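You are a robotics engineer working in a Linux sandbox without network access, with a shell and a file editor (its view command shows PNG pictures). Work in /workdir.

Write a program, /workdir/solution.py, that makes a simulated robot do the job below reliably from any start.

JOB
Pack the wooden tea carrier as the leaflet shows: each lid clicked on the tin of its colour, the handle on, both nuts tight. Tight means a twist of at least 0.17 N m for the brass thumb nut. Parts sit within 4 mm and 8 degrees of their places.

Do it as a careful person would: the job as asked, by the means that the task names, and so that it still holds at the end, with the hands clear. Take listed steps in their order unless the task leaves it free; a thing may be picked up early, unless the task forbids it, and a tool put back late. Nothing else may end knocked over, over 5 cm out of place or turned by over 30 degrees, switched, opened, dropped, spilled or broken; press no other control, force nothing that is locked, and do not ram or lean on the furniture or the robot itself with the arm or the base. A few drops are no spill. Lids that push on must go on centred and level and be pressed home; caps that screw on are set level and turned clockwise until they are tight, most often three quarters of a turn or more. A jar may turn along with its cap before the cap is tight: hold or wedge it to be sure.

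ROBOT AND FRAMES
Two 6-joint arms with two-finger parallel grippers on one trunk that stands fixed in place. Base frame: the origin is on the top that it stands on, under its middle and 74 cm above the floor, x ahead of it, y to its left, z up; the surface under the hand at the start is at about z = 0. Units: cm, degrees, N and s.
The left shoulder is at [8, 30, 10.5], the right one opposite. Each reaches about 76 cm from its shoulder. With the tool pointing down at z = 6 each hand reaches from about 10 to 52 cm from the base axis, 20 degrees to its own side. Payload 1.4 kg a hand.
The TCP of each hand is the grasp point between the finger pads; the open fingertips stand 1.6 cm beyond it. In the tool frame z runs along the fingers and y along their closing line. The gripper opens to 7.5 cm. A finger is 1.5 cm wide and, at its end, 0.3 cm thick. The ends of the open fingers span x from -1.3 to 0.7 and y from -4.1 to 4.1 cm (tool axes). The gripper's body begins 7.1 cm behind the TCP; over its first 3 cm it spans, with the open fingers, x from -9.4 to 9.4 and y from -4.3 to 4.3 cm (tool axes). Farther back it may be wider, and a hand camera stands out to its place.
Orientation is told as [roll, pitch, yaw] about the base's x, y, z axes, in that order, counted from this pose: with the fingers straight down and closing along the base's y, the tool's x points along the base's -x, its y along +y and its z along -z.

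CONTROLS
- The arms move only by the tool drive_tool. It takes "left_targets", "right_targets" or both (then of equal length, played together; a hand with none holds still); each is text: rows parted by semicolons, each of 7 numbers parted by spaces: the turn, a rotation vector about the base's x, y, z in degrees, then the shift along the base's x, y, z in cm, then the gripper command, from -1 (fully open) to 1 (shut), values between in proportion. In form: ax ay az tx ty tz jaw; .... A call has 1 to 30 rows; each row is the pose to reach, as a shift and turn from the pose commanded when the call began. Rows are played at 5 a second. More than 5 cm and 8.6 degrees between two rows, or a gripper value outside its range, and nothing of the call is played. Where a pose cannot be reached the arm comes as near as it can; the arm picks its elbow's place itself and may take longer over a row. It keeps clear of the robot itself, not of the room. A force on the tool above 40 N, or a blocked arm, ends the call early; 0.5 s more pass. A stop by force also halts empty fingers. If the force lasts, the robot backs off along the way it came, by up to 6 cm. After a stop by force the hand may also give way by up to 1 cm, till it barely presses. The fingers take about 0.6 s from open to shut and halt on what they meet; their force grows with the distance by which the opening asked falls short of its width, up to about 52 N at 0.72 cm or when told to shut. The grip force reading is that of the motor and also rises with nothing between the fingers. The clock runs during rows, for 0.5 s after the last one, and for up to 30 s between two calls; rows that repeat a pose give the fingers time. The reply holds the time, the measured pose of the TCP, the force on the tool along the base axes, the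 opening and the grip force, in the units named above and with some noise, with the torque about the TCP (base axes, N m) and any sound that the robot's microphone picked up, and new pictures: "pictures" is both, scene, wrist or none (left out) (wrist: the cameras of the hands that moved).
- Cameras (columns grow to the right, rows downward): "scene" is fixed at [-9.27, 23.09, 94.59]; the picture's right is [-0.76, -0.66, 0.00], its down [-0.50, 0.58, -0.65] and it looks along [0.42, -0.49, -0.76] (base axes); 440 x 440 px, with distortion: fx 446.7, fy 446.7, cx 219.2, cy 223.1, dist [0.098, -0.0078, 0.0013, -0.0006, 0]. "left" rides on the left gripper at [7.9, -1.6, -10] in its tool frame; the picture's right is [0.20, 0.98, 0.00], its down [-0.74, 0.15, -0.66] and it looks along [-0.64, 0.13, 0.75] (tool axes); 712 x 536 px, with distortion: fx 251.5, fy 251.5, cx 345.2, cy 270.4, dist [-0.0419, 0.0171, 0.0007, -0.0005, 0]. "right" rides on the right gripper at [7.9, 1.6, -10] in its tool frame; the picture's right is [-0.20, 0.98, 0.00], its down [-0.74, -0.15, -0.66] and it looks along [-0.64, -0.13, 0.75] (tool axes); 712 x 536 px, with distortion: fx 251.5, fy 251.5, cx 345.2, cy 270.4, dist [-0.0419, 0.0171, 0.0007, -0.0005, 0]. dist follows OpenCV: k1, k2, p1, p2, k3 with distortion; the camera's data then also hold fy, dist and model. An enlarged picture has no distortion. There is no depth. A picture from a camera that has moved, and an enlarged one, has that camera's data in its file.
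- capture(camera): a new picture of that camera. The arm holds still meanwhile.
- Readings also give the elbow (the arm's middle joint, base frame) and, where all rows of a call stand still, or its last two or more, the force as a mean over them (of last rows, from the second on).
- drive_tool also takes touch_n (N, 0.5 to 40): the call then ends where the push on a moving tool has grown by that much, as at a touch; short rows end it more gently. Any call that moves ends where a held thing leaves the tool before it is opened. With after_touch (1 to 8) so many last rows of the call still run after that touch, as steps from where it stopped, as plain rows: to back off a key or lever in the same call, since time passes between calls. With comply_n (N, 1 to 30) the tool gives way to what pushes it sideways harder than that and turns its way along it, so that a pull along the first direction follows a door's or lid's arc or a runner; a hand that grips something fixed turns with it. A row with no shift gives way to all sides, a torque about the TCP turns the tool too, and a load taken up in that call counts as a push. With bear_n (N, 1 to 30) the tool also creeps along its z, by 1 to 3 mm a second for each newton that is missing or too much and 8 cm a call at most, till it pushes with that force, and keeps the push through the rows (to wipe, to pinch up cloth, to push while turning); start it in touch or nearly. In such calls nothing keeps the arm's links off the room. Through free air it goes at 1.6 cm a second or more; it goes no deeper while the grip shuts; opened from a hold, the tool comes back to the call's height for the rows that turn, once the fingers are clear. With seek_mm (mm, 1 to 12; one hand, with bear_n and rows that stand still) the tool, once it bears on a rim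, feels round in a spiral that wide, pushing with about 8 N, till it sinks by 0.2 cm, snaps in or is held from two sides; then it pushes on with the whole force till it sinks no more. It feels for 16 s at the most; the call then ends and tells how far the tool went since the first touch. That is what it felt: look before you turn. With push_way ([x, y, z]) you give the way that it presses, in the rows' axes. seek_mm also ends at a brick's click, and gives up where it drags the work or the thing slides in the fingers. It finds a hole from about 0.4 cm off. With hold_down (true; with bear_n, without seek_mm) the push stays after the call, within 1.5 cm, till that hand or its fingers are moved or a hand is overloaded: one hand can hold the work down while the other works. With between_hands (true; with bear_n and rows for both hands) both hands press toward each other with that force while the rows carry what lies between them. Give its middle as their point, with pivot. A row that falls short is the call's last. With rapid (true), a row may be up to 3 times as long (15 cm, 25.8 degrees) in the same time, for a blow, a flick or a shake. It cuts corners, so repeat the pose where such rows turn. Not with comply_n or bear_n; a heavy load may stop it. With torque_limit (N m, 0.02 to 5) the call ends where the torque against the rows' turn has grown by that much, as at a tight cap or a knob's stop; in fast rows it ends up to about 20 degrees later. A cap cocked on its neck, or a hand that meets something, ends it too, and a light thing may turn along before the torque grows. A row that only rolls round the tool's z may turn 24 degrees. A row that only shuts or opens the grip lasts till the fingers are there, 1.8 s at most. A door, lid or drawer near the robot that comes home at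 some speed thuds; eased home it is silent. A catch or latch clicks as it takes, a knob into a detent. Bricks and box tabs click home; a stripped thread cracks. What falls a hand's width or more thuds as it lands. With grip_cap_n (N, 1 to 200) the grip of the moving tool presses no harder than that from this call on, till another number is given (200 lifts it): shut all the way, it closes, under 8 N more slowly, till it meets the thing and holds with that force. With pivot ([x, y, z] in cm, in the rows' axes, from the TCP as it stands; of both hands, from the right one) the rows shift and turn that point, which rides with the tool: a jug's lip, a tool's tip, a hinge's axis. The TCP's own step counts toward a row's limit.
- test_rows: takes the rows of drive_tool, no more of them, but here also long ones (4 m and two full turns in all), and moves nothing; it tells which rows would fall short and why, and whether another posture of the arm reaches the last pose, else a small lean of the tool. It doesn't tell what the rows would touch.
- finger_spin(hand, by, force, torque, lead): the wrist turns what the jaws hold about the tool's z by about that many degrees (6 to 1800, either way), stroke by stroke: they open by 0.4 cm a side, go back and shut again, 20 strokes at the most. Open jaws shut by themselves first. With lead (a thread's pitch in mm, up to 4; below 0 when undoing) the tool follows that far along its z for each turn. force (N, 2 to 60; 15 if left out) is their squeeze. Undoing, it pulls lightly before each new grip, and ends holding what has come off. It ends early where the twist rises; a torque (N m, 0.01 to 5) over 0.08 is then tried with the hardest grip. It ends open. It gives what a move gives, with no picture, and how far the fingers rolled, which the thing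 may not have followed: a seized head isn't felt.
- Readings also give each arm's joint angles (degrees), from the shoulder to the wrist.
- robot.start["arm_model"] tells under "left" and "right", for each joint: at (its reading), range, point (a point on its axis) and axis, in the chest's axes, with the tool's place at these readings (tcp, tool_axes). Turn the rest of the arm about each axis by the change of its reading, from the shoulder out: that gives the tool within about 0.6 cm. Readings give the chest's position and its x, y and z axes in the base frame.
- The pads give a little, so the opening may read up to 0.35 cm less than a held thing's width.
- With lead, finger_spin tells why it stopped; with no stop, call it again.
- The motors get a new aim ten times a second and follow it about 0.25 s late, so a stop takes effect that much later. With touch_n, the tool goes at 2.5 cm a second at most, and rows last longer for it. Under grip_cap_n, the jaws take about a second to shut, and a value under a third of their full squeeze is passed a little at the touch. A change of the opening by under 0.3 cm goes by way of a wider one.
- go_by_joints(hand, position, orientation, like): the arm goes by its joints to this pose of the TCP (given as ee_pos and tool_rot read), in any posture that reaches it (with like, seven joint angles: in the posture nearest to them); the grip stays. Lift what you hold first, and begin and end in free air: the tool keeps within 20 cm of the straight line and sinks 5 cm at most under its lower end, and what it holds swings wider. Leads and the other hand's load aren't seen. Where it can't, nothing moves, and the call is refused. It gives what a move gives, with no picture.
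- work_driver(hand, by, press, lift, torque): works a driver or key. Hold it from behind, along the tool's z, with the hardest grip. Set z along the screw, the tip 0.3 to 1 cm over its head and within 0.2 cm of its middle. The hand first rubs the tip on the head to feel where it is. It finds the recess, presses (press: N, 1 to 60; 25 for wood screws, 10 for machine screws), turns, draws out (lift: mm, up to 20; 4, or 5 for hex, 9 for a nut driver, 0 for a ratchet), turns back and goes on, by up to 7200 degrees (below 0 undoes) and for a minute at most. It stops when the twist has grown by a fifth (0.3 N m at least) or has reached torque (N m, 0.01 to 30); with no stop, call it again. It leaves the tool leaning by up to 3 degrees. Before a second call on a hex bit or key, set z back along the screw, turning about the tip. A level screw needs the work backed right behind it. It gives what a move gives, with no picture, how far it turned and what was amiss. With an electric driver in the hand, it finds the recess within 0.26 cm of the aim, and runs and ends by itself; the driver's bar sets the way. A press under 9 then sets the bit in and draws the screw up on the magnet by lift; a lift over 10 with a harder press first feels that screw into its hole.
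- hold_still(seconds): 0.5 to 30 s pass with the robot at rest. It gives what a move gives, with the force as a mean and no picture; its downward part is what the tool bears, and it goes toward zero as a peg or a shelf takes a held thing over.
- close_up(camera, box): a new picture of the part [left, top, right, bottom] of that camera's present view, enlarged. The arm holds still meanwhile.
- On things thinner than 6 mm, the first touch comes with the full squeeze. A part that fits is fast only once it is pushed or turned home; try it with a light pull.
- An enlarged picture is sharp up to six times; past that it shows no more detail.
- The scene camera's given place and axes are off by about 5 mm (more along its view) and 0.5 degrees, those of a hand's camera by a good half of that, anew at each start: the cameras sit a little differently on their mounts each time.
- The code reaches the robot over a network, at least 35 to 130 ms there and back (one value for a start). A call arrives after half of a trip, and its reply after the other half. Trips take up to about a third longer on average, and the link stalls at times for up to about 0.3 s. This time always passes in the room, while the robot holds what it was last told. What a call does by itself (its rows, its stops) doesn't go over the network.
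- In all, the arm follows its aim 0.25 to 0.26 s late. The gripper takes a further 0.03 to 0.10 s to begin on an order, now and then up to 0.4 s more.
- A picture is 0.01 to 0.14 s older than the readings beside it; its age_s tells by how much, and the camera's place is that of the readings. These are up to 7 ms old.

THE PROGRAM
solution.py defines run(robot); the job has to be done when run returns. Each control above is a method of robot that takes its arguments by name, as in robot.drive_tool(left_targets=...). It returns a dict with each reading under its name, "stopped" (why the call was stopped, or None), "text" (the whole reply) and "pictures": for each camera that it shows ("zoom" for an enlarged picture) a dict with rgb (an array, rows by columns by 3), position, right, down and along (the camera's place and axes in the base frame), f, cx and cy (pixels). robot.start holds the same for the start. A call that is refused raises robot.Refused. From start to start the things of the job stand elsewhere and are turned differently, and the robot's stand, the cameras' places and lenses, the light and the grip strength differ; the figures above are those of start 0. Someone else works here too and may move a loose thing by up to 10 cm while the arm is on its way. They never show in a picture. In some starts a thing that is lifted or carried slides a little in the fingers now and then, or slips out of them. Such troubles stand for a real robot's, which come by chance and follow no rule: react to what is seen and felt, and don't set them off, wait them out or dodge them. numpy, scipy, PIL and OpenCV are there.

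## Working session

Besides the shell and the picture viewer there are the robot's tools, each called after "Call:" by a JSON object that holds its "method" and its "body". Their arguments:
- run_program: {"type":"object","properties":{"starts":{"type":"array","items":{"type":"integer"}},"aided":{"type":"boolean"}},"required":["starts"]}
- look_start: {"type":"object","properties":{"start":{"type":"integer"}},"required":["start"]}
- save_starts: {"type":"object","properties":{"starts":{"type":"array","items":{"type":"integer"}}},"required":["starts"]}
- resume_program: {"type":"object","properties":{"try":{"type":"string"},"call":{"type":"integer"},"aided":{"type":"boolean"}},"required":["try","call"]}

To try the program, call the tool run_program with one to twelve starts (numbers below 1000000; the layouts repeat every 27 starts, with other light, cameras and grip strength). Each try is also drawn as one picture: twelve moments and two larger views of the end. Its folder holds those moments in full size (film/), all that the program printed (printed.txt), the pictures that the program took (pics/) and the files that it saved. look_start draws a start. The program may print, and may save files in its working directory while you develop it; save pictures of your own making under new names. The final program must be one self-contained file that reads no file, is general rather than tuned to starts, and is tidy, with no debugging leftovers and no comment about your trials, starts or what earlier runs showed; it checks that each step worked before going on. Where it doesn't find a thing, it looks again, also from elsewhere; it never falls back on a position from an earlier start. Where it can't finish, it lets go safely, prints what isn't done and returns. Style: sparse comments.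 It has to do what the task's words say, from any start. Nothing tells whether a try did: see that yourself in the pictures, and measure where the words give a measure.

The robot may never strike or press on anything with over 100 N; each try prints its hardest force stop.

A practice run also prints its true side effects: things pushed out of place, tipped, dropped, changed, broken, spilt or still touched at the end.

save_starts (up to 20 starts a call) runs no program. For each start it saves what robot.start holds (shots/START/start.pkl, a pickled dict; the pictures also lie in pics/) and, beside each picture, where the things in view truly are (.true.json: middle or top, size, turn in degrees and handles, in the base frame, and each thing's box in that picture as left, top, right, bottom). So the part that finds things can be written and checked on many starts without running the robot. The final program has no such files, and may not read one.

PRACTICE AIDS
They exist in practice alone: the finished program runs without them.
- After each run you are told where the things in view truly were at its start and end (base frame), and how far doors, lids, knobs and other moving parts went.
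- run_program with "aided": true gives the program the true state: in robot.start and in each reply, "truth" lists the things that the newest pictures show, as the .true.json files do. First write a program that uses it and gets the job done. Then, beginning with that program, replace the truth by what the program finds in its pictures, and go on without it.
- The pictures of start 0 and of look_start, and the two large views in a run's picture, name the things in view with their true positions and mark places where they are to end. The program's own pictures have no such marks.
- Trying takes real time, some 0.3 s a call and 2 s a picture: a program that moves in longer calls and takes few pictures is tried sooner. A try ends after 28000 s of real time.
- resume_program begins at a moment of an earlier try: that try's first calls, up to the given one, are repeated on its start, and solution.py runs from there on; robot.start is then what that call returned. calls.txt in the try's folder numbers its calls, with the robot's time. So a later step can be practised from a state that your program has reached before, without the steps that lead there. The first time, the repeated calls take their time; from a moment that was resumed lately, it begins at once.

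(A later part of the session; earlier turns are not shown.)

```bash
cd /workdir && cat src/j_job.py | head -520
```

```text
# ---------------------------------------------------------------- picking up and setting down

LEANS = (0, 6, 12, 18, 24, 30, 36, 42, 48, -8, -16)
RELEASE_GAP, PICK_GAP = 0.35, 0.75


class Mover(Looker):
    def plan_pick(self, thing, grip, without=()):
        """The best pose for this grip on the thing: its cost, the pose and the path up from it."""
        picker = self.planner([thing, *without], thing.kind.width + 2 * PICK_GAP)
        picker.load = apply(inverse(grip), thing.shape.skin())
        picker.graze = 1 - gaps_to(apply(thing.place, thing.shape.skin())[None], picker.obstacles, 1.0)[0]
        return picker.choose(spun(thing.place, thing.kind.yaws) @ grip, 1.5)

    def easiest_pick(self, thing, without=()):
        """The best pick for setting the thing down elsewhere; a fallen one is to get upright by it."""
        kind = thing.kind
        if thing.fallen():
            grips = [(release_for(kind, grip)[0], grip) for grip in righting_grips(kind, thing.place)]
        else:
            grips = [(abs(lean) / 24, grip_for(kind, lean, along))
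                     for lean in LEANS for along in ((0,) if kind.circle else (-2.8, 0, 2.8))]
        picks = [(cost, self.plan_pick(thing, grip, without)) for cost, grip in grips]
        if thing.fallen(): note("   righting", np.array([c for c, _ in picks]), np.array([p[0] for _, p in picks]))  #DBG
        return min(picks, key=lambda pick: pick[0] + pick[1][0])[1]

    def plan_put(self, thing, grip, target):
        below = [other for other in self.scene.things if other.seat is not None
                 and other.shape.distance(apply(inverse(self.scene.pose_of(other)), target[:3, 3])) < 0.1]
        putter = self.planner([thing, *below], thing.kind.width + 2 * RELEASE_GAP)
        putter.load = apply(inverse(grip), thing.shape.skin())
        roll = 35 if thing.kind.name == "nut" and target[2, 3] > HOVER / 2 else 113
        return putter.choose(spun(target, thing.kind.yaws) @ grip, thing.kind.rim, roll)

    def fetch(self, thing, seat):
        """Picks the thing up in a grip that also suits its seat, by way of a better spot on the table if need be."""
        kind, target = thing.kind, self.scene.cal.carrier @ seat
        puts = {lean: self.plan_put(thing, grip_for(kind, lean), target)[0] + abs(lean) / 12
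                for lean in (LEANS if kind.leans else (0,))}
        if not np.isfinite(min(puts.values())):
            raise Mishap(f"the place of the {thing.name} can't be reached")
        staged = False
        for _ in range(5):
            easiest = self.easiest_pick(thing)
            if easiest[2] is None:
                self.unblock(thing)
                easiest = self.easiest_pick(thing)
            if not thing.fallen():
                picks = {lean: self.plan_pick(thing, grip_for(kind, lean)) for lean in puts}
                lean = min(puts, key=lambda lean: picks[lean][0] + puts[lean])
                note("fetch", thing.name, "picks", np.array([p[0] for p in picks.values()]), "puts", np.array(list(puts.values())), lean, round(easiest[0], 2))  #DBG
                if staged or picks[lean][0] + puts[lean] < easiest[0] + min(puts.values()) + 3:
                    return self.pick(thing, picks[lean])
                staged = True
            self.pick(thing, easiest)
            self.set_down()
        raise Mishap(f"the {thing.name} doesn't get upright")

    def unblock(self, thing):
        """Sets aside a neighbour that keeps the hand from the thing."""
        for other in sorted(self.scene.loose(), key=lambda other: norm(other.place[:2, 3] - thing.place[:2, 3]))[1:5]:
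            if self.easiest_pick(thing, [other])[2] is not None and self.set_aside(other):
                return

    def set_aside(self, thing, keep_clear=()):
        plan = self.easiest_pick(thing)
        if plan[2] is not None:
            keep_clear = [(thing.shape, thing.place), *keep_clear]
            self.pick(thing, plan)
            self.set_down(keep_clear)
        return plan[2] is not None

    def descend(self, path, height):
        heights = forward(path, self.scene.cal.errors)[:, 2, 3]
        self.move((path[heights >= min(height, heights[-1])][::-1], SLOW))

    def close_on(self, T, pad, width, force, name):
        """Takes the open fingers the last bit of the way to T and shuts them."""
        if not self.creep(shifted(T, 0.3 * Z), 10):
            raise Mishap(f"the fingers met something at the {name}")
        self.arm.settle(T, pad[None], 0.1)
        self.arm.shut(force)
        note("   shut", self.arm.width, self.arm.reply["right_grip_force"], difference(self.arm.tool, T))  #DBG
        if abs(self.arm.width - width + 0.15) > 0.5:
            self.arm.open(width + 2 * PICK_GAP)
            raise Mishap(f"the {name} wasn't gripped")

    def pick(self, thing, plan):
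        kind, (_, T, path) = thing.kind, plan
        if path is None:
            raise Mishap(f"the {thing.name} can't be reached")
        grip = inverse(thing.place) @ T
        note("pick", thing.name, thing.place[:2, 3], "cost", round(_, 2), "q", path[0].round(), path[-1].round())  #DBG
        self.arm.jaw = jaw_for(kind.width + 2 * PICK_GAP)
        self.travel(path[-1])
        self.locate(thing)
        self.descend(path, apply(thing.place, thing.shape.skin())[:, 2].max() + 2.8)
        self.locate(thing)
        self.close_on(thing.place @ grip, kind.pad, kind.width, kind.force, thing.name)
        grip = inverse(self.arm.tool) @ thing.place
        self.held, self.grip = thing, shifted(grip, -apply(grip, grip_for(kind, 0)[:3, 3])[1] * Y)

    def tool_for(self, target):
        """The tool's pose that has the held thing at the target with the least turn."""
        now = self.arm.tool @ self.grip
        R = aligning(now[:3, 2], target[:3, 2]) @ now[:3, :3]
        if not self.held.kind.circle:
            R = turn(2, (heading(target[:3, 0]) - heading(R[:, 0]) + 90) % 180 - 90) @ R
        return pose(target[:3, 3], R) @ inverse(self.grip)

    def height_over(self, target):
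        return (self.arm.tool @ self.grip - target)[2, 3]

    def approach(self, target, height):
        """Brings the held thing to about this height above the target."""
        thing = self.held
        for look in (True, False):
            cost, T, path = self.plan_put(thing, inverse(self.grip), target())
            if path is None:
                raise Mishap(f"the {thing.name} can't be put in place in this grip")
            note("put", thing.name, "cost", round(cost, 2), "q", path[0].round(), path[-1].round())  #DBG
            if look or abs(path[-1] - self.arm.q).max() > 4:
                self.travel(path[-1])
            if look:
                view = self.arm.look()
                self.track_grip(view)
                if self.track_carrier(view) is None:
                    self.find_carrier()
        self.descend(path, T[2, 3] + height)

    def free_spot(self, thing, rest, keep_clear):
        """A roomy place on the table that the arm reaches well; a thing laid on its side is to point at the arm."""
        places = np.array(list(itertools.product(range(22, 46, 3), range(-85, 60, 6), range(0, 360, 15))), float)
        places = places[thing.shape is not BAR or abs(np.sin(np.radians(places[:, 2]))) < 0.8].reshape(-1, 3)
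        radius, azimuth, yaw = places.T
        spots = pose(ARM_AXIS * [1, 1, 0] + radius[:, None] * (turn(2, azimuth) @ X), turn(2, azimuth + yaw)) @ rest
        obstacles = [*self.scene.obstacles([thing]), *self.scene.clutter, *keep_clear]
        room = gaps_to(apply(spots, thing.shape.skin()[::3]), obstacles, 6.0)
        cost = norm(spots[:, :2, 3] - self.arm.tool[:2, 3]) / 60 + abs(radius - 28) / 10 - room
        cost += 1.5 * np.cos(np.radians(yaw)) * (tilt(rest) > 85)
        planner, tools = self.planner(width=thing.kind.width + 2 * RELEASE_GAP), spots @ inverse(self.grip)
        best = np.argsort(cost)
        best = best[((room > 1.5) & planner.solve(tools)[1])[best]][:200]
        _, T, path = planner.choose(tools[best], thing.kind.rim, bias=cost[best] - cost.min())
        note("set down", round(tilt(rest)), rest[:3, 3], len(best), round(_, 2))  #DBG
        if path is None:
            raise Mishap(f"there is no room to set the {thing.name} down")
        return T @ self.grip

    def set_down(self, keep_clear=()):
        thing = self.held
        rest = release_for(thing.kind, inverse(self.grip))[1]
        spot = self.free_spot(thing, rest, keep_clear)
        self.approach(lambda: spot, 2.0)
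        self.track_grip(self.arm.look())
        self.move((self.arm.line(self.tool_for(shifted(spot, 1.2 * Z))), SLOW))
        self.creep(self.tool_for(shifted(spot, -0.3 * Z)), 6, 0.4)
        T = self.arm.tool @ self.grip
        thing.place = carrier_pose([*T[:2, 3], heading(T[:3, 0])])
        self.held = None
        if tilt(rest):
            thing.lose(T[:2, 3])
        self.withdraw([thing])
        if thing.place is None and not self.find(thing):
            raise Mishap(f"the {thing.name} wasn't found")

    def withdraw(self, without):
        if self.arm.jaw == 1:
            self.arm.open(self.arm.width + 0.15 + 2 * RELEASE_GAP)
        self.move((self.way_up(self.planner(without)), SLOW))


# ---------------------------------------------------------------- the job

AIMS = np.r_[np.zeros((3, 3)), 0.07 * ring(4), 0.14 * ring(6)]
TIGHT, SNUG = 0.36, 0.27  # N m as read; joint friction may make up about 0.08 of it
NEAREST_POCKET = 12.0


def is_tight(twists):
    """One firm reading will do, or many lesser ones: then the fingers slide on the nut."""
    return any(twist > TIGHT for twist in twists) or sum(twist > SNUG for twist in twists) >= 10


class Job(Mover):
    def make_room(self):
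        """Turns the carrier a little outward if a pocket is too near the arm, and frees the handle if it lies close by."""
        scene = self.scene

        def nearest(T):
            return norm(apply(T, np.c_[CARRIER.pockets[:, :2], np.zeros(len(CARRIER.pockets))])[:, :2] - ARM_AXIS[:2]).min()

        near, far = sorted((T[:3, 3] for _, T in posts(scene.cal.carrier)), key=lambda post: norm(post - ARM_AXIS))
        if nearest(scene.cal.carrier) < NEAREST_POCKET:
            angle = min(np.arange(-12, 12.1), key=lambda a: abs(nearest(turned_about(scene.cal.carrier, far, turn(2, a))) - 13.5))
            goal = [(CARRIER, turned_about(scene.cal.carrier, far, turn(2, angle)))]
            for thing in scene.loose():
                if gaps_to(apply(thing.place, thing.shape.skin())[None], goal)[0] < 1.2:
                    self.set_aside(thing, goal)
            self.drag(near, far, angle)
        for bar in scene.of("handle"):
            middle = apply(bar.place, np.outer([-5, 0, 5], X) + Z) if bar.place is not None else None
            if middle is not None and gaps_to(middle[None], [(CARRIER, scene.cal.carrier)], 6)[0] < 5:
                self.set_aside(bar)

    def drag(self, post, pivot, angle):
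        """Slides the empty carrier round the pivot by one of its posts."""
        arm, width = self.arm, 2 * POST.radius
        planner = self.planner(width=width + 3)
        planner.obstacles = [(shape, T) for shape, T in planner.obstacles if shape is not POST or norm(T[:3, 3] - post) > 1]
        _, T, path = planner.choose(hand_pose(post + 8 * Z, np.arange(0, 360, 7.5)), 1.5, roll=100)
        if path is None:
            raise Mishap("the carrier can't be reached")
        note("drag", post, angle, path[0].round(), path[-1].round())  #DBG
        arm.jaw = jaw_for(width + 3)
        self.travel(path[-1])
        self.track_carrier(arm.look())
        self.descend(path, 9.5)
        self.close_on(T, np.zeros(3), width, 20, "post")
        self.move((arm.joints(turned_about(arm.tool, pivot, turn(2, np.linspace(0, angle, 6)[1:]))), 0.4))
        T = turned_about(self.scene.cal.carrier, pivot, turn(2, angle))
        self.scene.cal = self.scene.cal.moved([*T[:2, 3], heading(T[:3, 0])])
        arm.open(width + 3)
        self.move((arm.line(shifted(arm.tool, (HOVER - arm.tool[2, 3]) * Z)), SLOW))
        self.find_carrier()

    def sight(self, seat):
        """The seat's pose as seen now, together with the held thing."""
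        view = self.arm.look()
        if not self.track_grip(view):
            raise Mishap(f"the {self.held.name} isn't seen in the fingers")
        carrier = self.track_carrier(view)
        if carrier is None:
            raise Mishap("the carrier isn't where it was")
        return carrier @ seat

    def aims(self, seat):
        """Holds the thing just above its seat, again and again with a slightly different aim."""
        kind = self.held.kind
        self.approach(lambda: self.scene.cal.carrier @ seat, kind.rim + 0.8)
        planned = self.grip
        for offset in AIMS:
            target = self.sight(seat)
            if norm(difference(self.grip, planned)[3:]) > 8:
                raise Mishap(f"the {self.held.name} has swung in the fingers")
            points = apply(self.grip, np.zeros((1, 3)) if kind.circle else np.outer([-POST_X, POST_X], X))
            self.arm.settle(shifted(self.tool_for(target), offset + (kind.rim + 0.2) * Z), points, 0.05)
            yield target
        raise Mishap(f"the {self.held.name} didn't go into place")

    def lower(self, target, floor, stride, until):
        """Lowers the held thing in short steps, at most to this height over the target; returns the way commanded."""
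        start = asked = self.height_over(target)
        while asked > floor + 0.01 and not until(self.height_over(target) - asked):
            drop = min(stride, asked - floor)
            self.lift(-drop, 0.4)
            asked -= drop
            note("   lower", round(asked, 2), (self.arm.tool @ self.grip - target)[:3, 3], self.arm.force)  #DBG
        return start - asked

    def insert(self, seat):
        depth = 0.75 if self.held.kind.circle else 0.3  # from this height it slides home by its own weight
        for target in self.aims(seat):
            drop = self.lower(target, 0.05, 0.55, lambda lag: lag > 0.3 or self.arm.force[2] > 7)
            if self.height_over(target) < depth:
                target = self.sight(seat)
                note("   inserted", (self.arm.tool @ self.grip - target)[:3, 3], round(tilt(self.arm.tool @ self.grip), 1))  #DBG
                if self.height_over(target) < depth + 0.2 and tilt(self.arm.tool @ self.grip) < MOST_EASE + 2:
                    return
            self.lift(drop)

    def cap(self, seat):
        arm = self.arm
        arm.snapped = False
        for target in self.aims(seat):
            drop = self.lower(target, 0.3, 0.55, lambda lag: lag > 0.3)
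            drop += self.lower(target, -0.6, 0.2, lambda lag: arm.snapped or arm.force[2] > 18)
            if arm.snapped:
                self.lift(-0.15)
                return self.lift(0.3)
            self.lift(drop)

    def start_nut(self, seat):
        """Sets the nut on its stud and turns it until a light pull finds it held."""
        arm = self.arm
        for target in self.aims(seat):
            drop = self.lower(target, 0.55, 0.4, lambda lag: False)
            drop += self.lower(target, 0.0, 0.15, lambda lag: arm.force[2] > 4 or lag > 0.25)
            self.move((arm.swing((arm.tool @ self.grip)[:3, 3], -60), CARRY))
            height = self.height_over(target)
            self.lift(0.45)
            note("   pull", round(height, 2), round(self.height_over(target) - height, 2), arm.force)  #DBG
            if self.height_over(target) - height < 0.2 and arm.force[2] < -3:
                return self.lift(-0.3)
            self.move((arm.swing((arm.tool @ self.grip)[:3, 3], 60), CARRY))
            self.lift(drop - 0.45)

    def tighten(self, nut):
        """Turns the started nut down, stroke by stroke, until it bears the twist."""
        arm, kind, twists = self.arm, nut.kind, []
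        turns = 0  #DBG
        grip = shifted(grip_for(kind, 0), 0.2 * Z)
        for _ in range(16):
            arm.open(kind.width + 1.1)
            self.move(([arm.q, *arm.swing(self.scene.pose_of(nut)[:3, 3], 260)], FAST))
            self.track_carrier(arm.look())
            target = self.scene.pose_of(nut)
            yaw = heading((inverse(target) @ arm.tool @ inverse(grip))[:3, 0])
            arm.settle(spun(target, yaw) @ grip, kind.pad[None], 0.08)
            arm.shut(kind.force)
            if abs(arm.width - kind.width + 0.15) > 0.4:
                raise Mishap("the nut wasn't gripped")
            start = arm.tool  #DBG
            self.stroke(target[:3, 3], twists)
            turns += (heading(start[:3, 0]) - heading(arm.tool[:3, 0]) + 20) % 360 / 360 - 20 / 360  #DBG
            note("   stroke", round(turns, 2), apply(arm.tool, kind.pad) - target[:3, 3], arm.force, arm.torque, arm.width)  #DBG
            if is_tight(twists):
                return
        raise Mishap("the nut doesn't get tight")

    def stroke(self, centre, twists):
        """Turns the nut as far as the wrist goes; once it resists, in small steps whose twist is noted."""
        arm = self.arm
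        for _ in range(40):
            resists = arm.stopped or arm.torque[2] > 0.14
            path = arm.swing(centre, -3, 114) if resists else arm.swing(centre, -260)
            if len(path) < (1 if resists else 3) or is_tight(twists) or norm(arm.tool[:2, 3] - centre[:2]) > 0.55:
                break
            if resists:
                self.move((path, 1.0), rest=3)
                twists.append(arm.torque[2])
                note("      twist", arm.q[5].round(), arm.torque, arm.force, arm.width, arm.tool[:2, 3] - centre[:2])  #DBG
            else:
                self.move((path, CARRY), torque_limit=0.12)

    def place(self, thing, seat):
        if thing.seat is None:
            self.fetch(thing, seat)
            {"lid": self.cap, "nut": self.start_nut}.get(thing.kind.name, self.insert)(seat)
            thing.place, thing.seat, self.held = None, seat, None
        if thing.kind.name == "nut":
            self.tighten(thing)
        self.withdraw([thing])
        if not self.seated(thing):
            raise Mishap(f"the {thing.name} doesn't sit in its place")
        thing.done = True

    def recover(self, thing):
        """After a mishap: frees the hand and makes sure where the thing is."""
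        if self.held:
            self.set_down()
        self.withdraw([thing])
        if thing and thing.seat is not None:
            seat, T = thing.seat, self.scene.pose_of(thing)
            thing.lose(T[:2, 3])
            fastened = thing.kind.name in ("lid", "nut")
            if not self.find(thing) or (fastened and norm(thing.place[:3, 3] - T[:3, 3]) < 1.5):
                thing.place, thing.seat = None, seat

    def next_step(self, kind):
        """The thing and seat of this kind to do next: tight seats near the arm first, and near things."""
        scene = self.scene

        def cost(step):
            thing, seat = step
            near = 70 if thing.place is None else norm(thing.place[:2, 3] - ARM_AXIS[:2])
            return norm((scene.cal.carrier @ seat)[:2, 3] - ARM_AXIS[:2]) + near / 10 + 5 * thing.mishaps

        return min(((t, seat) for t in scene.of(kind) if not t.done for seat in scene.free_seats(t)), key=cost, default=None)

    def attempt(self, action, thing=None):
        """Runs one step on an up-to-date scene; after a mishap it recovers and returns False."""
        for count in range(4):
            try:
                if count:
                    self.recover(thing)
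                    return False
                for lost in self.scene.missing():
                    if not self.find(lost):
                        lost.mishaps += 2
                        raise Mishap(f"the {lost.name} wasn't found")
                action()
                return True
            except Mishap as mishap:
                print(mishap)
                note("MISHAP", mishap)  #DBG
        raise Mishap("the hand can't get free")

    def pack(self):
        any(self.attempt(self.make_room) for _ in range(4))
        for kind in ("infuser", "glass", "tin", "lid", "handle", "nut"):
            while step := self.next_step(kind):
                checkpoint(self)  #DBG
                step[0].mishaps += not self.attempt(lambda: self.place(*step), step[0])
                if max(thing.mishaps for thing in self.scene.things) > 5:
                    raise Mishap("too many tries have failed")
        checkpoint(self)  #DBG

    def retire(self):
        """Lets go of whatever is still held, once it rests on something, and raises the hand clear."""
        if self.held:
            self.creep(shifted(self.arm.tool, -(self.arm.tool @ self.grip)[2, 3] * Z), 6)
            self.held = None
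        self.withdraw([])
        next(self.views_from(looks_at(self.scene.cal.carrier[:2, 3])), None)


def run(robot):
    job = Job(robot)
    for steps in ((job.survey, job.pack), (job.retire,)):
        try:
            for step in steps:
                step()
        except (Mishap, robot.Refused) as trouble:
            print(trouble)
    left = [thing.name for thing in job.scene.things if not thing.done]
    print("not done: " + ", ".join(left) if left else "the carrier is packed")
```

```bash
cd /workdir && cat src/i_job.py; cat src/h_arm.py
```

```text
# ---------------------------------------------------------------- getting about and looking

FAST, CARRY, SLOW = 3.8, 2.8, 1.6
NEAR_LOOKS = [(azimuth, -20, 104, 86, 90, 0) for azimuth in (-95, -60, -25, 12, 50)]
FAR_LOOKS = [(azimuth, 10, 68, 86, 90, 0) for azimuth in (35, 5, -25, -55)]
HIGH_LOOKS = [(-50, 15, 64, 86, 55, 100), (-10, 12, 68, 86, 60, 100), (25, 12, 68, 86, 70, 105),
              (25, 12, 68, 86, 120, -100), (-15, 12, 68, 86, 115, -105), (-50, 12, 68, 86, 115, -105)]
MORE_LOOKS = [(azimuth, -5, 86, 86, 90, 0) for azimuth in (40, 15, -10, -40, -70, -100)]


def looks_at(place):
    """Raised postures from which the hand camera sees this place on the table from different sides."""
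    azimuth, radius = heading(place - ARM_AXIS[:2]), norm(place - ARM_AXIS[:2])
    for swing, q5, q6, back in ((0, 90, 0, 12), (-25, 70, -75, 2), (25, 110, 75, 2), (12, 90, 0, 20), (-12, 90, 0, 4)):
        q2 = np.interp(radius - back, (8, 20, 30, 42), (-36, -14, 6, 26))
        yield np.clip(azimuth + swing, -100, 55), q2, 81 - q2, 86, q5, q6


class Looker:
    """Moves the hand safely and keeps the scene up to date. The grip is the held thing's pose in the tool's frame."""

    def __init__(self, robot):
        self.scene = Scene()
        self.arm = Arm(robot, self.scene)
        self.held, self.grip = None, None

    def planner(self, without=(), width=None):
        load = apply(self.grip, self.held.shape.skin()) if self.held else np.zeros((0, 3))
        return Planner(self.scene, self.arm, [self.held, *without], width or self.arm.width, load)

    def move(self, *legs, **options):
        self.arm.follow(*legs, **options)
        if self.held and self.arm.width < self.held.kind.width - 1.6:
            thing, self.held = self.held, None
            thing.lose(self.arm.tool[:2, 3])
            raise Mishap(f"the {thing.name} slipped out")
        if self.arm.stopped and not {"touch_n", "torque_limit"} & set(options):
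            raise Mishap(f"the arm was stopped ({self.arm.stopped})")

    def lift(self, height, pace=0.5):
        self.move((self.arm.line(shifted(self.arm.tool, height * Z)), pace), rest=0)

    def creep(self, T, touch, step=1.0):
        """Moves straight to T unless something is in the way. Friction alone may stop the arm, so it tries again."""
        for _ in range(6):
            before = self.arm.read[:3, 3]
            self.move((self.arm.line(T), step), touch_n=touch)
            if not self.arm.stopped:
                return True
            if norm(self.arm.read[:3, 3] - before) < 0.08:
                if touch > 11:
                    break
                touch += 4
        return False

    def way_up(self, planner):
        tool = self.arm.tool
        if tool[2, 3] > HOVER - 1:
            return self.arm.q[None]
        path = planner.rise(tool)[0]
        return self.arm.line(shifted(tool, (HOVER - tool[2, 3]) * Z)) if path is None else path[1:]

    def travel(self, q):
        """Goes up to the cruising height, then over to q."""
        planner = self.planner()
        up = self.way_up(planner)
        path, gap = planner.cross(up[-1], np.array(q, float))
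        note("   cross gap", round(gap, 2))  #DBG
        if gap < min(0.5, planner.clearance(up[-1:])[0] - 0.1):
            raise Mishap("the way isn't clear")
        self.move((up, SLOW), (path[1:], CARRY if self.held else FAST))

    def views_from(self, postures):
        for q in postures:
            if self.planner().clearance(np.array([q], float))[0] > 2.5:
                self.travel(q)
                yield self.arm.look()

    def survey(self):
        """Looks over the table, calibrates the arm on the carrier and finds the things."""
        arm, scene = self.arm, self.scene
        self.move(([arm.q + [0, -3, -14, (86 - arm.q[3]) / 2, 0, 0]], SLOW))
        views, cal = [], None
        for postures in (NEAR_LOOKS + FAR_LOOKS, MORE_LOOKS):
            for q in postures:
                self.move(([q], FAST))
                views.append(arm.look())
            cal, leaflet = calibrate(views), None
            if cal and (leaflet := find_leaflets([view.place(cal.errors) for view in views[2:]])):
                break
        if not leaflet:
            raise Mishap(f"the {'leaflet' if cal else 'carrier'} wasn't found")
        scene.cal, scene.walls = cal, [(leaflet, pose())]
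        for view in self.views_from(HIGH_LOOKS):
            views.append(view)
            self.track_carrier(view)
        scene.walls = [(find_leaflets([view.place(cal.errors) for view in views][2:]) or leaflet, pose())]
        scene.search(views)
        if scene.missing():
            views += self.views_from(MORE_LOOKS)
            scene.search(views)
        scene.bound(views)
        note("survey", scene.cal.state, leaflet.point, leaflet.normal, np.array(scene.walls[0][0].openings).ravel(), len(views), [t.name for t in scene.missing()])  #DBG

    def in_front(self, view):
        return self.scene.parts([self.held]) + ([(self.held.shape, view.tool @ self.grip)] if self.held else [])

    def track_carrier(self, view):
        """The carrier's pose as this view has it, or None if it isn't there; it also improves the calibration."""
        cal = self.scene.cal
        cal.loosen(0.03, 0.05)
        fit = cal.match(view, self.in_front(view))
        note("   carrier", view.number, round(fit.support, 2), fit.count, difference(fit.pose, cal.carrier), np.sqrt(np.diag(fit.cov)))  #DBG
        if fit.support < 0.55 or fit.count < 50:
            return None if fit.support < 0.4 and fit.expected > 70 else cal.carrier
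        relative = inverse(view.camera) @ fit.pose
        cal.learn(view, fit)
        return view.place(cal.errors).camera @ relative

    def find_carrier(self):
        """Finds the carrier anew after it has been moved."""
        scene, views = self.scene, []
        known, last = scene.cal, scene.cal.state[-3:]
        for view in self.views_from(looks_at(last[:2])):
            views.append(view)
            guess = guess_board(views, CARRIER, dark_wood)
            guess[2] = last[2] + (guess[2] - last[2] + 90) % 180 - 90
            for place in (last, guess):
                scene.cal = known.moved(place)
                fit = scene.cal.match(view, self.in_front(view), seeds=8)
                note("   refind", view.number, place, round(fit.support, 2), fit.count, difference(fit.pose, scene.cal.carrier))  #DBG
                if fit.support > 0.7 and fit.count > 120:
                    return scene.cal.learn(view, fit)
                scene.cal = known
        raise Mishap("the carrier wasn't found")

    def locate(self, thing):
        """Looks where a loose thing is now, and whether its neighbours still stand where they did."""
        scene = self.scene
        for _ in range(2):
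            view, T = self.arm.look(), thing.place
            if share_seen(view, thing.shape, T, scene.blockers([thing])) <= 0.4:
                return
            for _ in range(3):
                before = T
                support, T, _, vote = examine([view], thing.kind, T, scene.blockers([thing]))
                note("   locate", view.number, thing.name, round(support, 2), difference(T, thing.place), "vote", round(vote, 2))  #DBG
                if norm(difference(T, before)[:2]) < 0.15:
                    break
            if support > 0.4:
                thing.place = T
                if vote < -0.2 and thing.last is not None:
                    thing.place = thing.shape.reversed(T)
                    raise Mishap(f"the {thing.name} is the other way round")
                break
        gone = [] if support > 0.4 else [thing]
        for other in scene.loose():
            blockers = scene.solids([other]) + [(CARRIER, scene.cal.carrier)]
            if (not gone and 0 < norm(other.place[:2, 3] - thing.place[:2, 3]) < 20
                    and share_seen(view, other.shape, other.place, blockers) > 0.9):
                support = examine([view], other.kind, other.place, blockers, 0.5)[0]
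                note("      near", other.name, round(support, 2))  #DBG
                gone += [other] * bool(support < 0.25)
        for other in gone:
            other.lose(other.place[:2, 3])
            raise Mishap(f"the {other.name} isn't where it was")

    def track_grip(self, view):
        """Measures how the held thing sits in the fingers; it may have slid or swung."""
        thing, axes = self.held, np.kron(np.eye(2), view.tool[:3, :3])
        cov = axes @ spread(0.25, 0.12, 0.25, 0.7, 2.5, 0.01 if thing.kind.circle else 1) @ axes.T
        blockers = [(CARRIER, self.scene.cal.carrier)] + posts(self.scene.cal.carrier)

        def fit_from(swing, slide):
            T = view.tool @ shifted(turned_about(self.grip, thing.kind.pad, turn(1, swing)), slide)
            lever = np.eye(6)
            lever[:3, 3:] = np.radians(np.cross(np.eye(3), T[:3, 3] - apply(view.tool, thing.kind.pad))).T
            return Fit([view], thing.shape, T, lever @ cov @ lever.T, 0.4, blockers)

        fit = fit_from(0, 0)
        note("   grip", view.number, round(fit.support, 2), fit.count, axes.T @ difference(fit.pose, view.tool @ self.grip))  #DBG
        if fit.support < 0.75:
            slides = [0.55 * np.array([x, 0, z]) for x in (-1.5, 0, 1.5) for z in range(-1, 5)]
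            swings = range(-12, 13, 6) if fit.support > 0.5 else range(-42, 43, 7)
            best = max((fit_from(swing, slide) for swing in swings for slide in slides), key=lambda other: other.support)
            note("   regrip", round(best.support, 2), best.count, axes.T @ difference(best.pose, view.tool @ self.grip))  #DBG
            fit = best if best.support > fit.support + 0.1 else fit
        if fit.support > 0.45:
            self.grip = inverse(view.tool) @ fit.pose
        return fit.support > 0.45

    def find(self, thing):
        """Looks for a lost thing, first around where it was last known to be, then all over the table."""
        sweeps = [(postures, TABLE) for postures in (MORE_LOOKS[3:], MORE_LOOKS[:3], FAR_LOOKS, NEAR_LOOKS, HIGH_LOOKS)]
        if thing.last is not None:
            near = list(looks_at(thing.last))
            sweeps[:0] = [(postures, (thing.last - 18, thing.last + 18)) for postures in (near[:3], near[2:])]
        for postures, area in sweeps:
            views = list(self.views_from(postures))
            if len(views) > 1:
                self.scene.search_fallen(views, thing, area)
            if thing.place is not None:
                return True
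        return False

    def seated(self, thing):
        """Whether the thing is seen in its seat, from where the hand is or from elsewhere."""
        scene = self.scene
        for view in itertools.chain([self.arm.look()], self.views_from(looks_at(scene.pose_of(thing)[:2, 3]))):
            carrier = self.track_carrier(view)
            T = (scene.cal.carrier if carrier is None else carrier) @ thing.seat
            blockers = scene.solids([thing]) + [(CARRIER, scene.cal.carrier)]
            fit = Fit([view], thing.shape, T, spread(.15, .15, .3, 1.5, 1.5, .3), 0.3, blockers)
            note("   seated", view.number, round(fit.support, 2), fit.count, difference(fit.pose, T))  #DBG
            if fit.support > 0.5 and fit.count > 25 and abs(fit.pose - T)[:3, 3].max() < 0.33 and tilt(fit.pose) < 4:
                return True
        return False


# ---------------------------------------------------------------- moving

class Mishap(Exception):
    """A step went wrong and may be tried again."""


def jaw_for(width):
    return 1 - 2 * min(width / FULL_OPENING, 1)


def rows_for(poses, origin, jaw):
    steps = [difference(T, origin) for T in poses]
    return ";".join(" ".join(f"{x:.3f}" for x in (*step[3:], *step[:3], jaw)) for step in steps)


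class Arm:
    def __init__(self, robot, scene):
        self.robot, self.scene = robot, scene
        model = robot.start["arm_model"]["right"]
        tool = pose(np.add(model["tcp"], robot.start["chest position"]), np.transpose(model["tool_axes"]))
        self.mount = inverse(tool) @ camera_pose(robot.start["pictures"]["right"])
        self.jaw, self.snapped = -1.0, False
        self.take(robot.start)

    def take(self, reply):
        R = Rotation.from_euler("xyz", reply["right_tool_rot"], degrees=True).as_matrix()
        self.read = pose(reply["right_ee_pos"], R @ DOWN)
        self.q = nominal_joints(self.read)
        self.width, self.stopped = reply["right_grip_width"], reply.get("stopped")
        self.force, self.torque = np.array(reply["right_force"]), np.array(reply["right_wrist_torque"])
        self.snapped |= "snap" in reply.get("text", "")
        self.reply = reply  #DBG

    @property
    def tool(self):
        return forward(self.q, self.scene.cal.errors)

    def joints(self, T):
        errors = self.scene.cal.errors
        return np.clip(joints_for(eased(T, errors)[0], errors), JOINT_LOW, JOINT_HIGH)

    def drive(self, poses, **options):
        """Plays poses of the readings' frame; each is sent as a step from where the tool is read to be."""
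        origin = self.read
        for part in np.array_split(poses, (len(poses) + 29) // 30):
            self.take(self.robot.drive_tool(right_targets=rows_for(part, origin, self.jaw), **options))
            if self.stopped:
                break
            origin = part[-1]

    def reaches(self, path, width):
        """Whether the controller would let the hand down along this path, with a little to spare."""
        poses = forward(np.r_[np.linspace(self.q, path[0], 5)[1:], path[::-4][::-1]])
        poses = shifted(poses, 0.3 * unit(ARM_AXIS - poses[:, :3, 3]))
        return "body" not in self.robot.test_rows(right_targets=rows_for(poses, self.read, jaw_for(width)))["text"]

    def follow(self, *legs, rest=1, **options):
        """Moves through legs of (joint path, cm a row), easing into and out of each."""
        poses, q = [], self.q
        for path, step in legs:
            path = np.vstack([q, path])
            knots = np.arange(len(path))
            fine = np.linspace(0, knots[-1], 8 * len(path) + 30)
            Q = np.array([np.interp(fine, knots, column) for column in path.T]).T
            T = forward(Q)
            turns = norm(rotvec(T[1:, :3, :3] @ np.swapaxes(T[:-1, :3, :3], 1, 2)))
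            along = np.r_[0, np.cumsum(np.maximum(norm(np.diff(T[:, :3, 3], axis=0)), turns / 2.1) + 1e-9)]
            count = int(1.3 * along[-1] / step) + 1
            pace = np.minimum(1, np.minimum(np.arange(count) + 1, count - np.arange(count)) / 2.5)
            while along[-1] * pace.max() / pace.sum() > step:
                pace = np.insert(pace, len(pace) // 2, pace.max())
            marks = along[-1] * np.cumsum(pace) / pace.sum()
            poses += list(forward(np.array([np.interp(marks, along, column) for column in Q.T]).T))
            q = path[-1]
        self.drive(poses + poses[-1:] * rest, **options)

    def line(self, T):
        """The joint path of a straight move to T."""
        now = self.tool
        gap = difference(T, now)
        return self.joints(np.array([nudged(now, gap * s) for s in np.linspace(0, 1, int(norm(gap[:3])) + 2)[1:]]))

    def swing(self, centre, angle, roll=103):
        """The joint path that turns the tool about the upright through centre, as far as the wrist rolls."""
        angles = np.linspace(0, angle, int(abs(angle) / 4) + 2)[1:]
        q = self.joints(shifted(turned_about(self.tool, centre, turn(2, angles)), THREAD * angles[:, None] / 360 * Z))
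        return q[np.logical_and.accumulate(-np.sign(angle) * q[:, 5] < roll)]

    def step(self, shift, pace=1.0):
        self.follow((self.line(shifted(self.tool, shift)), pace), rest=0)

    def settle(self, T, points, tolerance):
        """Nudges the tool to T until the points that ride with it are in place; the joints stick and slip."""
        goal = forward(self.joints(T), self.scene.cal.errors)
        T = shifted(goal, (apply(T, points) - apply(goal, points)).mean(0))
        for _ in range(7):
            gaps = apply(T, points) - apply(self.tool, points)
            gap = gaps.mean(0)
            note("      settle", gap, round(norm(difference(T, self.tool)[3:]), 1))  #DBG
            if norm(difference(T, self.tool)[3:]) > 0.7 or norm((gaps - gap)[:, :2]).max() > tolerance:
                self.follow((self.line(T), 1.0), rest=0)
            elif norm(gap[:2]) > tolerance or abs(gap[2]) > 0.1:
                self.step(gap)
            else:
                break
            if self.stopped or norm(self.force) > 12:
                break

    def open(self, width):
        self.jaw = jaw_for(width)
        self.drive([self.read])

    def shut(self, force):
        self.jaw = 1.0
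        self.drive([self.read], grip_cap_n=force)

    def look(self):
        picture = self.robot.capture(camera="right")["pictures"]["right"]
        return View(picture, self.mount, self.width).place(self.scene.cal.errors)
```

```bash
cd /workdir && cat src/e_find.py; cat fall.py; cat t42.py
```

```text
# ---------------------------------------------------------------- finding things

HUES = {"red": 29, "yellow": 79, "green": 157, "blue": -117}


class Kind:
    """How one kind of part is recognised and held. Its mark: two rings (r, z) that differ at one end only, and by how much."""

    def __init__(self, name, shape, circle, wall, top, height, pad, force, level, rim, mark=None, leans=True):
        self.name, self.shape = name, shape
        self.circle, self.wall, self.top, self.mark = circle, wall, top, mark
        self.height, self.pad, self.force, self.leans = height, np.array(pad), force, leans
        self.level, self.rim = level, rim - level
        self.width = 2 * (shape.radius if circle else shape.half[1])
        self.yaws = np.arange(0, 360, 7.5 if circle else 180)


KINDS = {kind.name: kind for kind in (
    Kind("infuser", INFUSER, (0.69, 7.3), (6.6, 7.1), 0.5, 5.1, (-0.1, 0, 0), 20, POCKET_FLOOR, DECK),
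    Kind("glass", GLASS, (2.3, 7.5), (7.35,), 0, 7.0, (-0.1, 0, 0), 20, POCKET_FLOOR, DECK),
    Kind("tin", TIN, (2.2, 5.6), (0.8, 1.3, 4.2, 4.6), 0, 4.7, (-0.1, 0, 0), 40, POCKET_FLOOR, DECK, ((2.24, 5.3), (2.35, 4.7), 0.3)),
    Kind("lid", LID, (2.55, 1.0), (0.6,), 2.4, 0.6, (0.05, 0, 1.15), 30, 5.8, 6.42, ((2.1, 0), (0.8, 0), 0.45)),
    Kind("handle", BAR, None, (), 0, 0.7, (0, 0, 1.1), 45, 10.82, 12.9, leans=False),
    Kind("nut", NUT, (1.17, 1.0), (0.4, 0.8), 1.0, 0.75, (0, 0, 1.1), 200, 12.14, 12.9, ((0.15, 0), (0.7, 0), 1.1), leans=False))}


def ring_peaks(views, grid, radius, z):
    """Places where the views agree on a level circle of this size and height, the best first."""
    field = np.zeros((3,) + grid.size[::-1], np.float32)
    for view in views:
        image, valid = view.plane(grid, z)
        xx, yy, xy = gradients(image)
        distance = cv2.resize(np.float32(norm(grid.knots + z * Z - view.eye)), grid.size)
        weight = cv2.erode(valid, None) * np.minimum(1, 28 / distance) ** 3 * max(view.eye[2] - z, 1) / distance
        edge = weight / (xx + yy + 0.03 ** 2)
        field += np.stack([weight, edge * (xx - yy), edge * 2 * xy])
    offsets = grid.offsets(radius + 0.6)
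    band, angle = np.exp(-0.5 * ((norm(offsets) - radius) / 0.15) ** 2), 2 * np.radians(heading(offsets))
    seen, a, b = (convolve(f, k * band / band.sum()) for f, k in zip(field, (1, np.cos(angle), np.sin(angle))))
    score = (a + b) / (seen + 0.15)
    peak = (score >= cv2.dilate(score, np.ones((9, 9)))) & (score > 0.15)
    return grid.points[peak][np.argsort(-score[peak])]


class Outlines:
    """Scores many poses (middle and axis) of a round part by the edges that the views show along its outline."""

    def __init__(self, views, shape):
        self.views, self.shape, self.fields, sides = views, shape, [], []
        middle = shape.height / 2 * Z
        for angle in range(0, 181, 4):
            P, tangent, _, weight = shape.edges(middle + 30 * turn(1, angle) @ Z)
            some = np.searchsorted(np.cumsum(weight), (np.arange(30) + 0.5) / 30 * weight.sum())
            sides.append(np.r_[P[some], P[some] + 0.05 * tangent[some]] - middle)
        self.sides = np.array(sides)
        for view in views:
            xx, yy, xy = gradients(view.smooth)
            edge = 1 / (xx + yy + 0.03 ** 2)
            field = np.dstack([edge * (yy - xx), -edge * 2 * xy, np.ones_like(xx)]) * (1 - view.hand_mask())[..., None]
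            self.fields.append(field)

    def score(self, middles, axes, blur):
        total, seen = np.zeros((2, len(axes)))
        for view, field in zip(self.views, self.fields):
            field = np.pad(cv2.GaussianBlur(field, (0, 0), blur)[1:-1, 1:-1], ((1, 1), (1, 1), (0, 0)))
            for part in np.array_split(np.arange(len(axes)), len(axes) // 500 + 1):
                toward = unit(view.eye - middles[part])
                side = np.cross(axes[part], toward)
                angle = np.degrees(np.arctan2(norm(side), (axes[part] * toward).sum(1)))
                frames = np.stack([np.cross(unit(side), axes[part]), unit(side), axes[part]], 1)
                uv = view.project(middles[part, None] + self.sides[np.int32(angle / 4 + 0.5)] @ frames)
                u, v = np.moveaxis(uv[:, 30:] - uv[:, :30], -1, 0)
                a, b, valid = np.moveaxis(view.sample(field, uv[:, :30]), -1, 0)
                total[part] += ((a * (u * u - v * v) + 2 * b * u * v) / (u * u + v * v + 1e-9)).mean(1)
                seen[part] += valid.mean(1)
        return total / (seen + 0.7)

    def peaks(self, grid, floor):
        """Distinct poses that fit well, the best first, out of many that rest on the floor heights over the grid."""
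        rng, shape, spots = np.random.default_rng(0), self.shape, grid.points.reshape(-1, 3)
        spots = spots[sum(view.shows(spots) & (norm(spots - view.eye) < 55) for view in self.views) > 1]
        middles = np.repeat(spots, 16, 0)
        slants = np.degrees(np.arccos(rng.uniform(-1, 1, len(middles))))
        slants[::3], slants[1::16], slants[2::16] = shape.lying, 0, 180
        R = turn(2, rng.uniform(0, 360, len(middles))) @ turn(1, slants)
        middles[:, 2] = -np.inf
        for point in np.r_[shape.radius * ring(8), shape.radius * ring(8) + shape.height * Z, [0 * Z]]:
            offset = R @ (point - shape.height / 2 * Z)
            middles[:, 2] = np.maximum(middles[:, 2], grid.lookup(floor, middles + offset) - offset[:, 2])
        axes = R[..., 2]
        best = np.argsort(-self.score(middles, axes, 2.5))[:2000]
        middles, axes = middles[best], axes[best]
        for step, count in ((0.25, 1000), (0.18, 500), (0.12, 300), (0.08, 300)):
            shifts, swings = rng.normal(0, step, (2, 12, len(axes), 3)) * np.sign(np.arange(12))[:, None, None]
            middles, axes = middles + shifts, unit(axes + swings * 2 / shape.reach)
            scores = self.score(middles.reshape(-1, 3), axes.reshape(-1, 3), 8 * step).reshape(12, -1)
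            best = np.argsort(-scores.max(0))[:count]
            middles, axes = (column[scores.argmax(0)[best], best] for column in (middles, axes))
            top = scores.max(0)[best]  #DBG
        for i, (middle, axis) in enumerate(zip(middles, axes)):
            if not ((norm(middles[:i] - middle) < 1.2) & (abs(axes[:i] @ axis) > 0.9)).any():
                note("      peak", i, round(top[i], 2), middle, axis)  #DBG
                yield pose(middle - shape.height / 2 * axis, aligning(Z, axis))


def gradients(image):
    level = 8 * (cv2.transform(image, np.full((1, 3), 1 / 3)) + 25)
    gx, gy = cv2.Sobel(image, cv2.CV_32F, 1, 0), cv2.Sobel(image, cv2.CV_32F, 0, 1)
    return [cv2.transform(a * b, np.ones((1, 3))) / level ** 2 for a, b in ((gx, gx), (gy, gy), (gx, gy))]


def tints(view, kind, T):
    """Log colours on a round part's wall and top."""
    u, shape = ring(24), kind.shape
    eye = apply(inverse(T), view.eye)
    P = [shape.radius_at(z) * u + z * Z for z in kind.wall]
    P = [p[(unit(eye - p) * u).sum(1) > 0.2] for p in P]
    P = np.concatenate(P + [share * kind.top * u + shape.height * Z for share in (0.4, 0.8) if kind.top])
    P = apply(T, P[~shape.hides(P, eye, -0.1)])
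    return view.logs(P)[view.shows(P)] if len(P) else np.zeros((0, 3))


def end_vote(view, kind, T):
    """Above zero if the part's marked end is seen where the pose T has it, below if at the other end."""
    u, vote = ring(24), 0
    mark, beside = (r * u + z * Z for r, z in kind.mark[:2])
    for sign, S in ((1, T), (-1, kind.shape.reversed(T))):
        facing = (unit(apply(inverse(S), view.eye) - mark) * (u if mark[0, 2] else -Z)).sum(1) > 0.35
        seen = facing & view.shows(apply(S, mark)) & view.shows(apply(S, beside))
        if seen.sum() > 4:
            contrast = np.percentile(norm(view.logs(apply(S, mark)) - view.logs(apply(S, beside)))[seen], 80)
            vote += sign * np.clip(contrast / kind.mark[2] - 1, -0.6, 0.6)
            note("         end", view.number, sign, round(contrast, 2))  #DBG
    return vote


def chroma(logs):
    return np.stack([logs[..., 0] - logs[..., 1], (logs[..., 0] + logs[..., 1]) / 2 - logs[..., 2]], -1)


def colour_name(logs, kind):
    if len(logs) < 6:
        return None
    if kind.name == "infuser":
        return "black" if np.percentile(logs.mean(1), 25) < -0.7 else None
    c = chroma(logs)
    c = np.median(c[norm(c) >= np.median(norm(c))], 0)
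    return min(HUES, key=lambda name: abs(wrap(heading(c) - HUES[name]))) if norm(c) > 0.17 else None


def resting(kind, T, shift):
    """The covariance of a part that rests at about T."""
    return spread(shift, shift, 0.1, 0.3, 0.3, 0.01 if kind.circle and abs(T[2, 2]) > 0.99 else 12 * shift)


def levelled(T, found):
    """The pose T, slid and turned on its level to where the part was found."""
    return nudged(T, difference(found, T) * [1, 1, 0, 0, 0, 1])


def share_seen(view, shape, T, blockers):
    skin = apply(T, shape.skin()[::3])
    return np.mean(view.shows(skin) & ~hidden(skin, view.eye, blockers))


def examine(views, kind, T, blockers, shift=0.3):
    """Fits a part near T in the views that show it best: support, pose, colour and the vote on its ends."""
    shares = [share_seen(view, kind.shape, T, blockers) for view in views]
    order = sorted(range(len(views)), key=lambda i: -shares[i] ** 3 / norm(views[i].eye - T[:3, 3]))
    views = [views[i] for i in order[:3] if shares[i] > 0.4]
    if not views:
        return 0.0, T, None, 0.0
    shift += 0 if kind.circle else 0.2
    fits = [Fit([view], kind.shape, T, resting(kind, T, shift), 0.2 + shift, blockers) for view in views]
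    support = np.array([fit.support for fit in fits])
    weight = support ** 6 / np.array([norm(view.eye - T[:3, 3]) for view in views]) ** 2 + 1e-12
    twist = weight @ np.array([difference(fit.pose, T) for fit in fits]) / weight.sum()
    logs = [tints(view, kind, fit.pose) for view, fit in zip(views, fits) if kind.circle]
    vote = sum(fit.support ** 3 * end_vote(view, kind, fit.pose) for view, fit in zip(views, fits) if kind.mark)
    return (np.sort(support)[-2:].mean(), levelled(T, nudged(T, twist)),
            colour_name(np.concatenate(logs), kind) if logs else None, vote)


def point_cloud(views):
    """Points triangulated from features that two views share."""
    rays, looks, points = [], [], [np.zeros((0, 3))]
    for view in views:
        grey = cv2.cvtColor(view.rgb, cv2.COLOR_RGB2GRAY)
        keys, look = cv2.SIFT_create(1200, contrastThreshold=0.02).detectAndCompute(grey, np.uint8(view.hand_mask() < 0.5))
        K = np.array([[view.f, 0, view.centre[0]], [0, view.f, view.centre[1]], [0, 0, 1]])
        xy = cv2.undistortPoints(np.float32([key.pt for key in keys])[:, None] - 0.25, K, np.float64(view.dist))[:, 0]
        rays.append(unit(np.c_[xy, np.ones(len(xy))] @ view.camera[:3, :3].T))
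        looks.append(unit(np.sqrt(look)))
    for i, j in itertools.combinations(range(len(views)), 2):
        base = views[j].eye - views[i].eye
        like = np.where(abs(unit(np.cross(base, rays[i])) @ rays[j].T) < 0.012, looks[i] @ looks[j].T, 0)
        partner = like.argmax(1)
        good = (like.max(1) > 0.88) & (like.argmax(0)[partner] == np.arange(len(like)))
        a, b = rays[i][good], rays[j][partner[good]]
        cosine = (a * b).sum(1)
        depth = (a @ base - cosine * (b @ base)) / (1 - cosine ** 2 + 1e-9)
        points.append((views[i].eye + depth[:, None] * a)[(depth > 20) & (depth < 80) & (cosine < 0.992)])
    return np.concatenate(points)


class Wall:
    reach = np.inf

    def __init__(self, point, normal):
        self.point, self.normal = np.array(point, float), np.array(normal, float)

    def distance(self, P):
        return (P - self.point) @ self.normal

    def hides(self, P, eye, margin):
        return np.zeros(len(P), bool)


class Leaflets(Wall):
    """The plane in which the leaflets lean. Beside them the table is free as far back as their tops."""

    def __init__(self, point, normal, marks):
        super().__init__(point, normal)
        self.across = unit(np.cross(Z, normal))
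        self.foot = Wall(point + point[2] / normal[:2].dot(normal[:2]) * normal[2] * normal * [1, 1, 0], unit(normal * [1, 1, 0]))
        self.depth = 27 * normal[2]
        seen = np.sort(marks @ self.across)
        seen = seen[(abs(seen - seen[:, None]) < 2).sum(1) > 2]
        seen = np.r_[seen[0] - 20, seen, seen[-1] + 20]
        self.openings = [(a + 2.2, b - 2.2) for a, b in zip(seen, seen[1:]) if b - a > 15]

    def distance(self, P):
        beside = np.max([np.minimum(P @ self.across - a, b - P @ self.across) for a, b in self.openings], 0)
        return np.minimum(corner_gap(super().distance(P), beside), self.foot.distance(P) + self.depth)


def find_leaflets(views):
    """The leaflets that lean at the back of the table, or None."""
    P = point_cloud(views)
    P = P[(P[:, 2] > 3) & (norm(P[:, :2] - ARM_AXIS[:2]) > 35)]
    if len(P) < 40:
        return None
    a, b, c = P[np.random.default_rng(0).integers(len(P), size=(3, 600))]
    normals = unit(np.cross(b - a, c - a))
    near = (abs(P @ normals.T - (a * normals).sum(1)) < 0.6) & (abs(normals[:, 2]) < 0.7) & (norm(normals) > 0.5)
    inside = near[:, near.sum(0).argmax()]
    for _ in range(3):
        middle = P[inside].mean(0)
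        normal = np.linalg.svd(P[inside] - middle, full_matrices=False)[2][2]
        inside = abs((P - middle) @ normal) < 0.7
    normal *= np.sign((ARM_AXIS - middle) @ normal)
    marks = P[(abs((P - middle) @ normal) < 1.5) & (P[:, 2] > 9)]
    return Leaflets(middle + 0.3 * normal, normal, marks) if inside.sum() >= 40 and len(marks) >= 20 else None


class Clutter:
    """Whatever lies on the table besides the known things: places where no view shows bare table."""
    reach, height = np.inf, 3.0

    def __init__(self, views, known):
        self.grid = grid = Grid(*TABLE, 0.4)
        bare = np.zeros(grid.size[::-1], bool)
        for view in views:
            image, valid = view.plane(grid, 0)
            logs = np.log((image + 3) / view.table_colour())
            xx, yy, _ = gradients(image)
            plain = (valid > 0) & (xx + yy < 0.045 ** 2) & (norm(chroma(logs)) < 0.13) & (logs[..., 1] > -0.9)
            plain &= norm(grid.points - view.eye) < 2.6 * view.eye[2]
            bare |= cv2.morphologyEx(np.uint8(plain), cv2.MORPH_OPEN, np.ones((6, 6))) > 0
        for shape, T in known:
            if np.isfinite(shape.reach):
                bare |= shape.distance(apply(inverse(T), grid.points + shape.height / 2 * Z)) < 2.2
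        taken = cv2.morphologyEx(np.uint8(~bare), cv2.MORPH_OPEN, np.ones((5, 5)))
        self.gap = cv2.distanceTransform(1 - taken, cv2.DIST_L2, 5) * grid.cell

    def distance(self, P):
        return corner_gap(self.grid.lookup(self.gap, P), P[..., 2] - self.height)

    def hides(self, P, eye, margin):
        return np.zeros(len(P), bool)
from off import *
import sol_lib
def case(run,k,n=3):
    run='runs/'+run; c=pickle.load(open(run+'/ckpt.pkl','rb'))[k]; job=from_ckpt(run,k); sc=job.scene; sc.walls=sc.walls[:2]
    L=pickle.load(open(run+'/log.pkl','rb')); idx=[e['call'] for e in L if 'right' in e['pictures']]
    base=pickle.load(open(run+'/ckpt.pkl','rb'))[0]['call'] if 'mount' in L[0] else 0
    if run.startswith('runs/024'): first=18+5*(k-1)
    else: first=next(i for i,x in enumerate(idx) if x>c['call']-base)
    L,V=load_run(run,only=set(range(first,first+n))); V=[v.place(sc.cal.errors) for v in V if v]
    for i,v in enumerate(V): v.number=first+i
    return job,V
CASES=[('024_start2',1,'glass'),('024_start2',3,'blue tin'),('024_start2',4,'green tin'),('024_start2',5,'infuser'),('024_start2',6,'green lid'),('024_start2',7,'red lid'),('024_start2',9,'nut'),('024_start2',10,'nut'),
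('024_start21',1,'glass'),('024_start21',3,'blue tin'),('024_start21',4,'red tin'),('024_start21',5,'infuser'),('024_start21',7,'yellow lid'),('024_start21',8,'blue lid'),('024_start21',9,'nut'),('024_start21',10,'nut'),
('023_start58',8,'red tin'),('023_start58',12,'yellow tin'),('023_start66',10,'red tin'),('025_start55',1,'infuser'),('025_start55',3,'glass'),('025_start55',5,'glass')]
def trial(run,k,name,verbose=False,plan=False):
    job,V=case(run,k); sc=job.scene; th=min([t for t in sc.missing() if t.name==name],key=lambda t:norm(t.last-V[0].eye[:2]))
    if (run,k)==('024_start21',10): [t for t in sc.of('nut') if t is not th][0].place=pose([34.4,-10.9,0])
    out=[]; sol_lib.note=lambda *a: out.append(a)
    t=time.time(); sc.search_fallen(V,th,(th.last-18,th.last+18)); t=time.time()-t; T=th.place
    if verbose:
        for a in out:
            if 'end' not in a[0]: print(*a)
    print(run,k,name,'%.0fs'%t,None if T is None else (apply(T,th.shape.height/2*Z).round(1),round(tilt(T)),round(heading(T[:3,2]))),'joint',[a[1] for a in out if 'joint' in a[0]],[a[5] for a in out if 'cand' in a[0]],flush=True)
    return job,V,th
if __name__=='__main__':
    for i in (map(int,sys.argv[1:]) if sys.argv[1:] else range(len(CASES))): trial(*CASES[i],verbose=len(sys.argv)==2)
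from off import *
import sol_lib
run='runs/028_start100'
job=from_ckpt(run,2); sc=job.scene
n=[29,30,31]
L,V=load_run(run,only=set(n)); V=[v.place(sc.cal.errors) for v in V if v]
th=sc.of('infuser')[0]; false=th.place; th.lose([20,-52])
bl=sc.blockers()
axis=unit(np.array([0.98,-0.18,0.05])); T=pose(np.array([22.3,-52.97,1.14])-INFUSER.height/2*axis,aligning(Z,axis))
for S in (T,false):
    print(colour_name(np.concatenate([tints(v,th.kind,S) for v in V]),th.kind),[np.percentile(tints(v,th.kind,S).mean(1),25).round(2) for v in V if len(tints(v,th.kind,S))])
    f=Fit(V,INFUSER,S,spread(.4,.4,.4,6,6,6),0.6,bl); print(f.support,f.count,f.pose[:3,3],tilt(f.pose))
    print(examine(V,th.kind,INFUSER.settled(f.pose),bl))
    print([round(Fit([v],INFUSER,INFUSER.settled(f.pose),resting(th.kind,S,.3),0.5,bl).support,2) for v in V])
ims=[]
f=Fit(V,INFUSER,T,spread(.4,.4,.4,6,6,6),0.6,bl)
for v in V:
    im=canvas(v,4); overlay(im,v,INFUSER,f.pose,4,(0,0,255),14); u=(v.project(np.array([[22,-53,1.]]))[0]*4).astype(int); ims.append(im[u[1]-200:u[1]+200,u[0]-200:u[0]+200])
mont(ims,'v/a.png',3,1)
```

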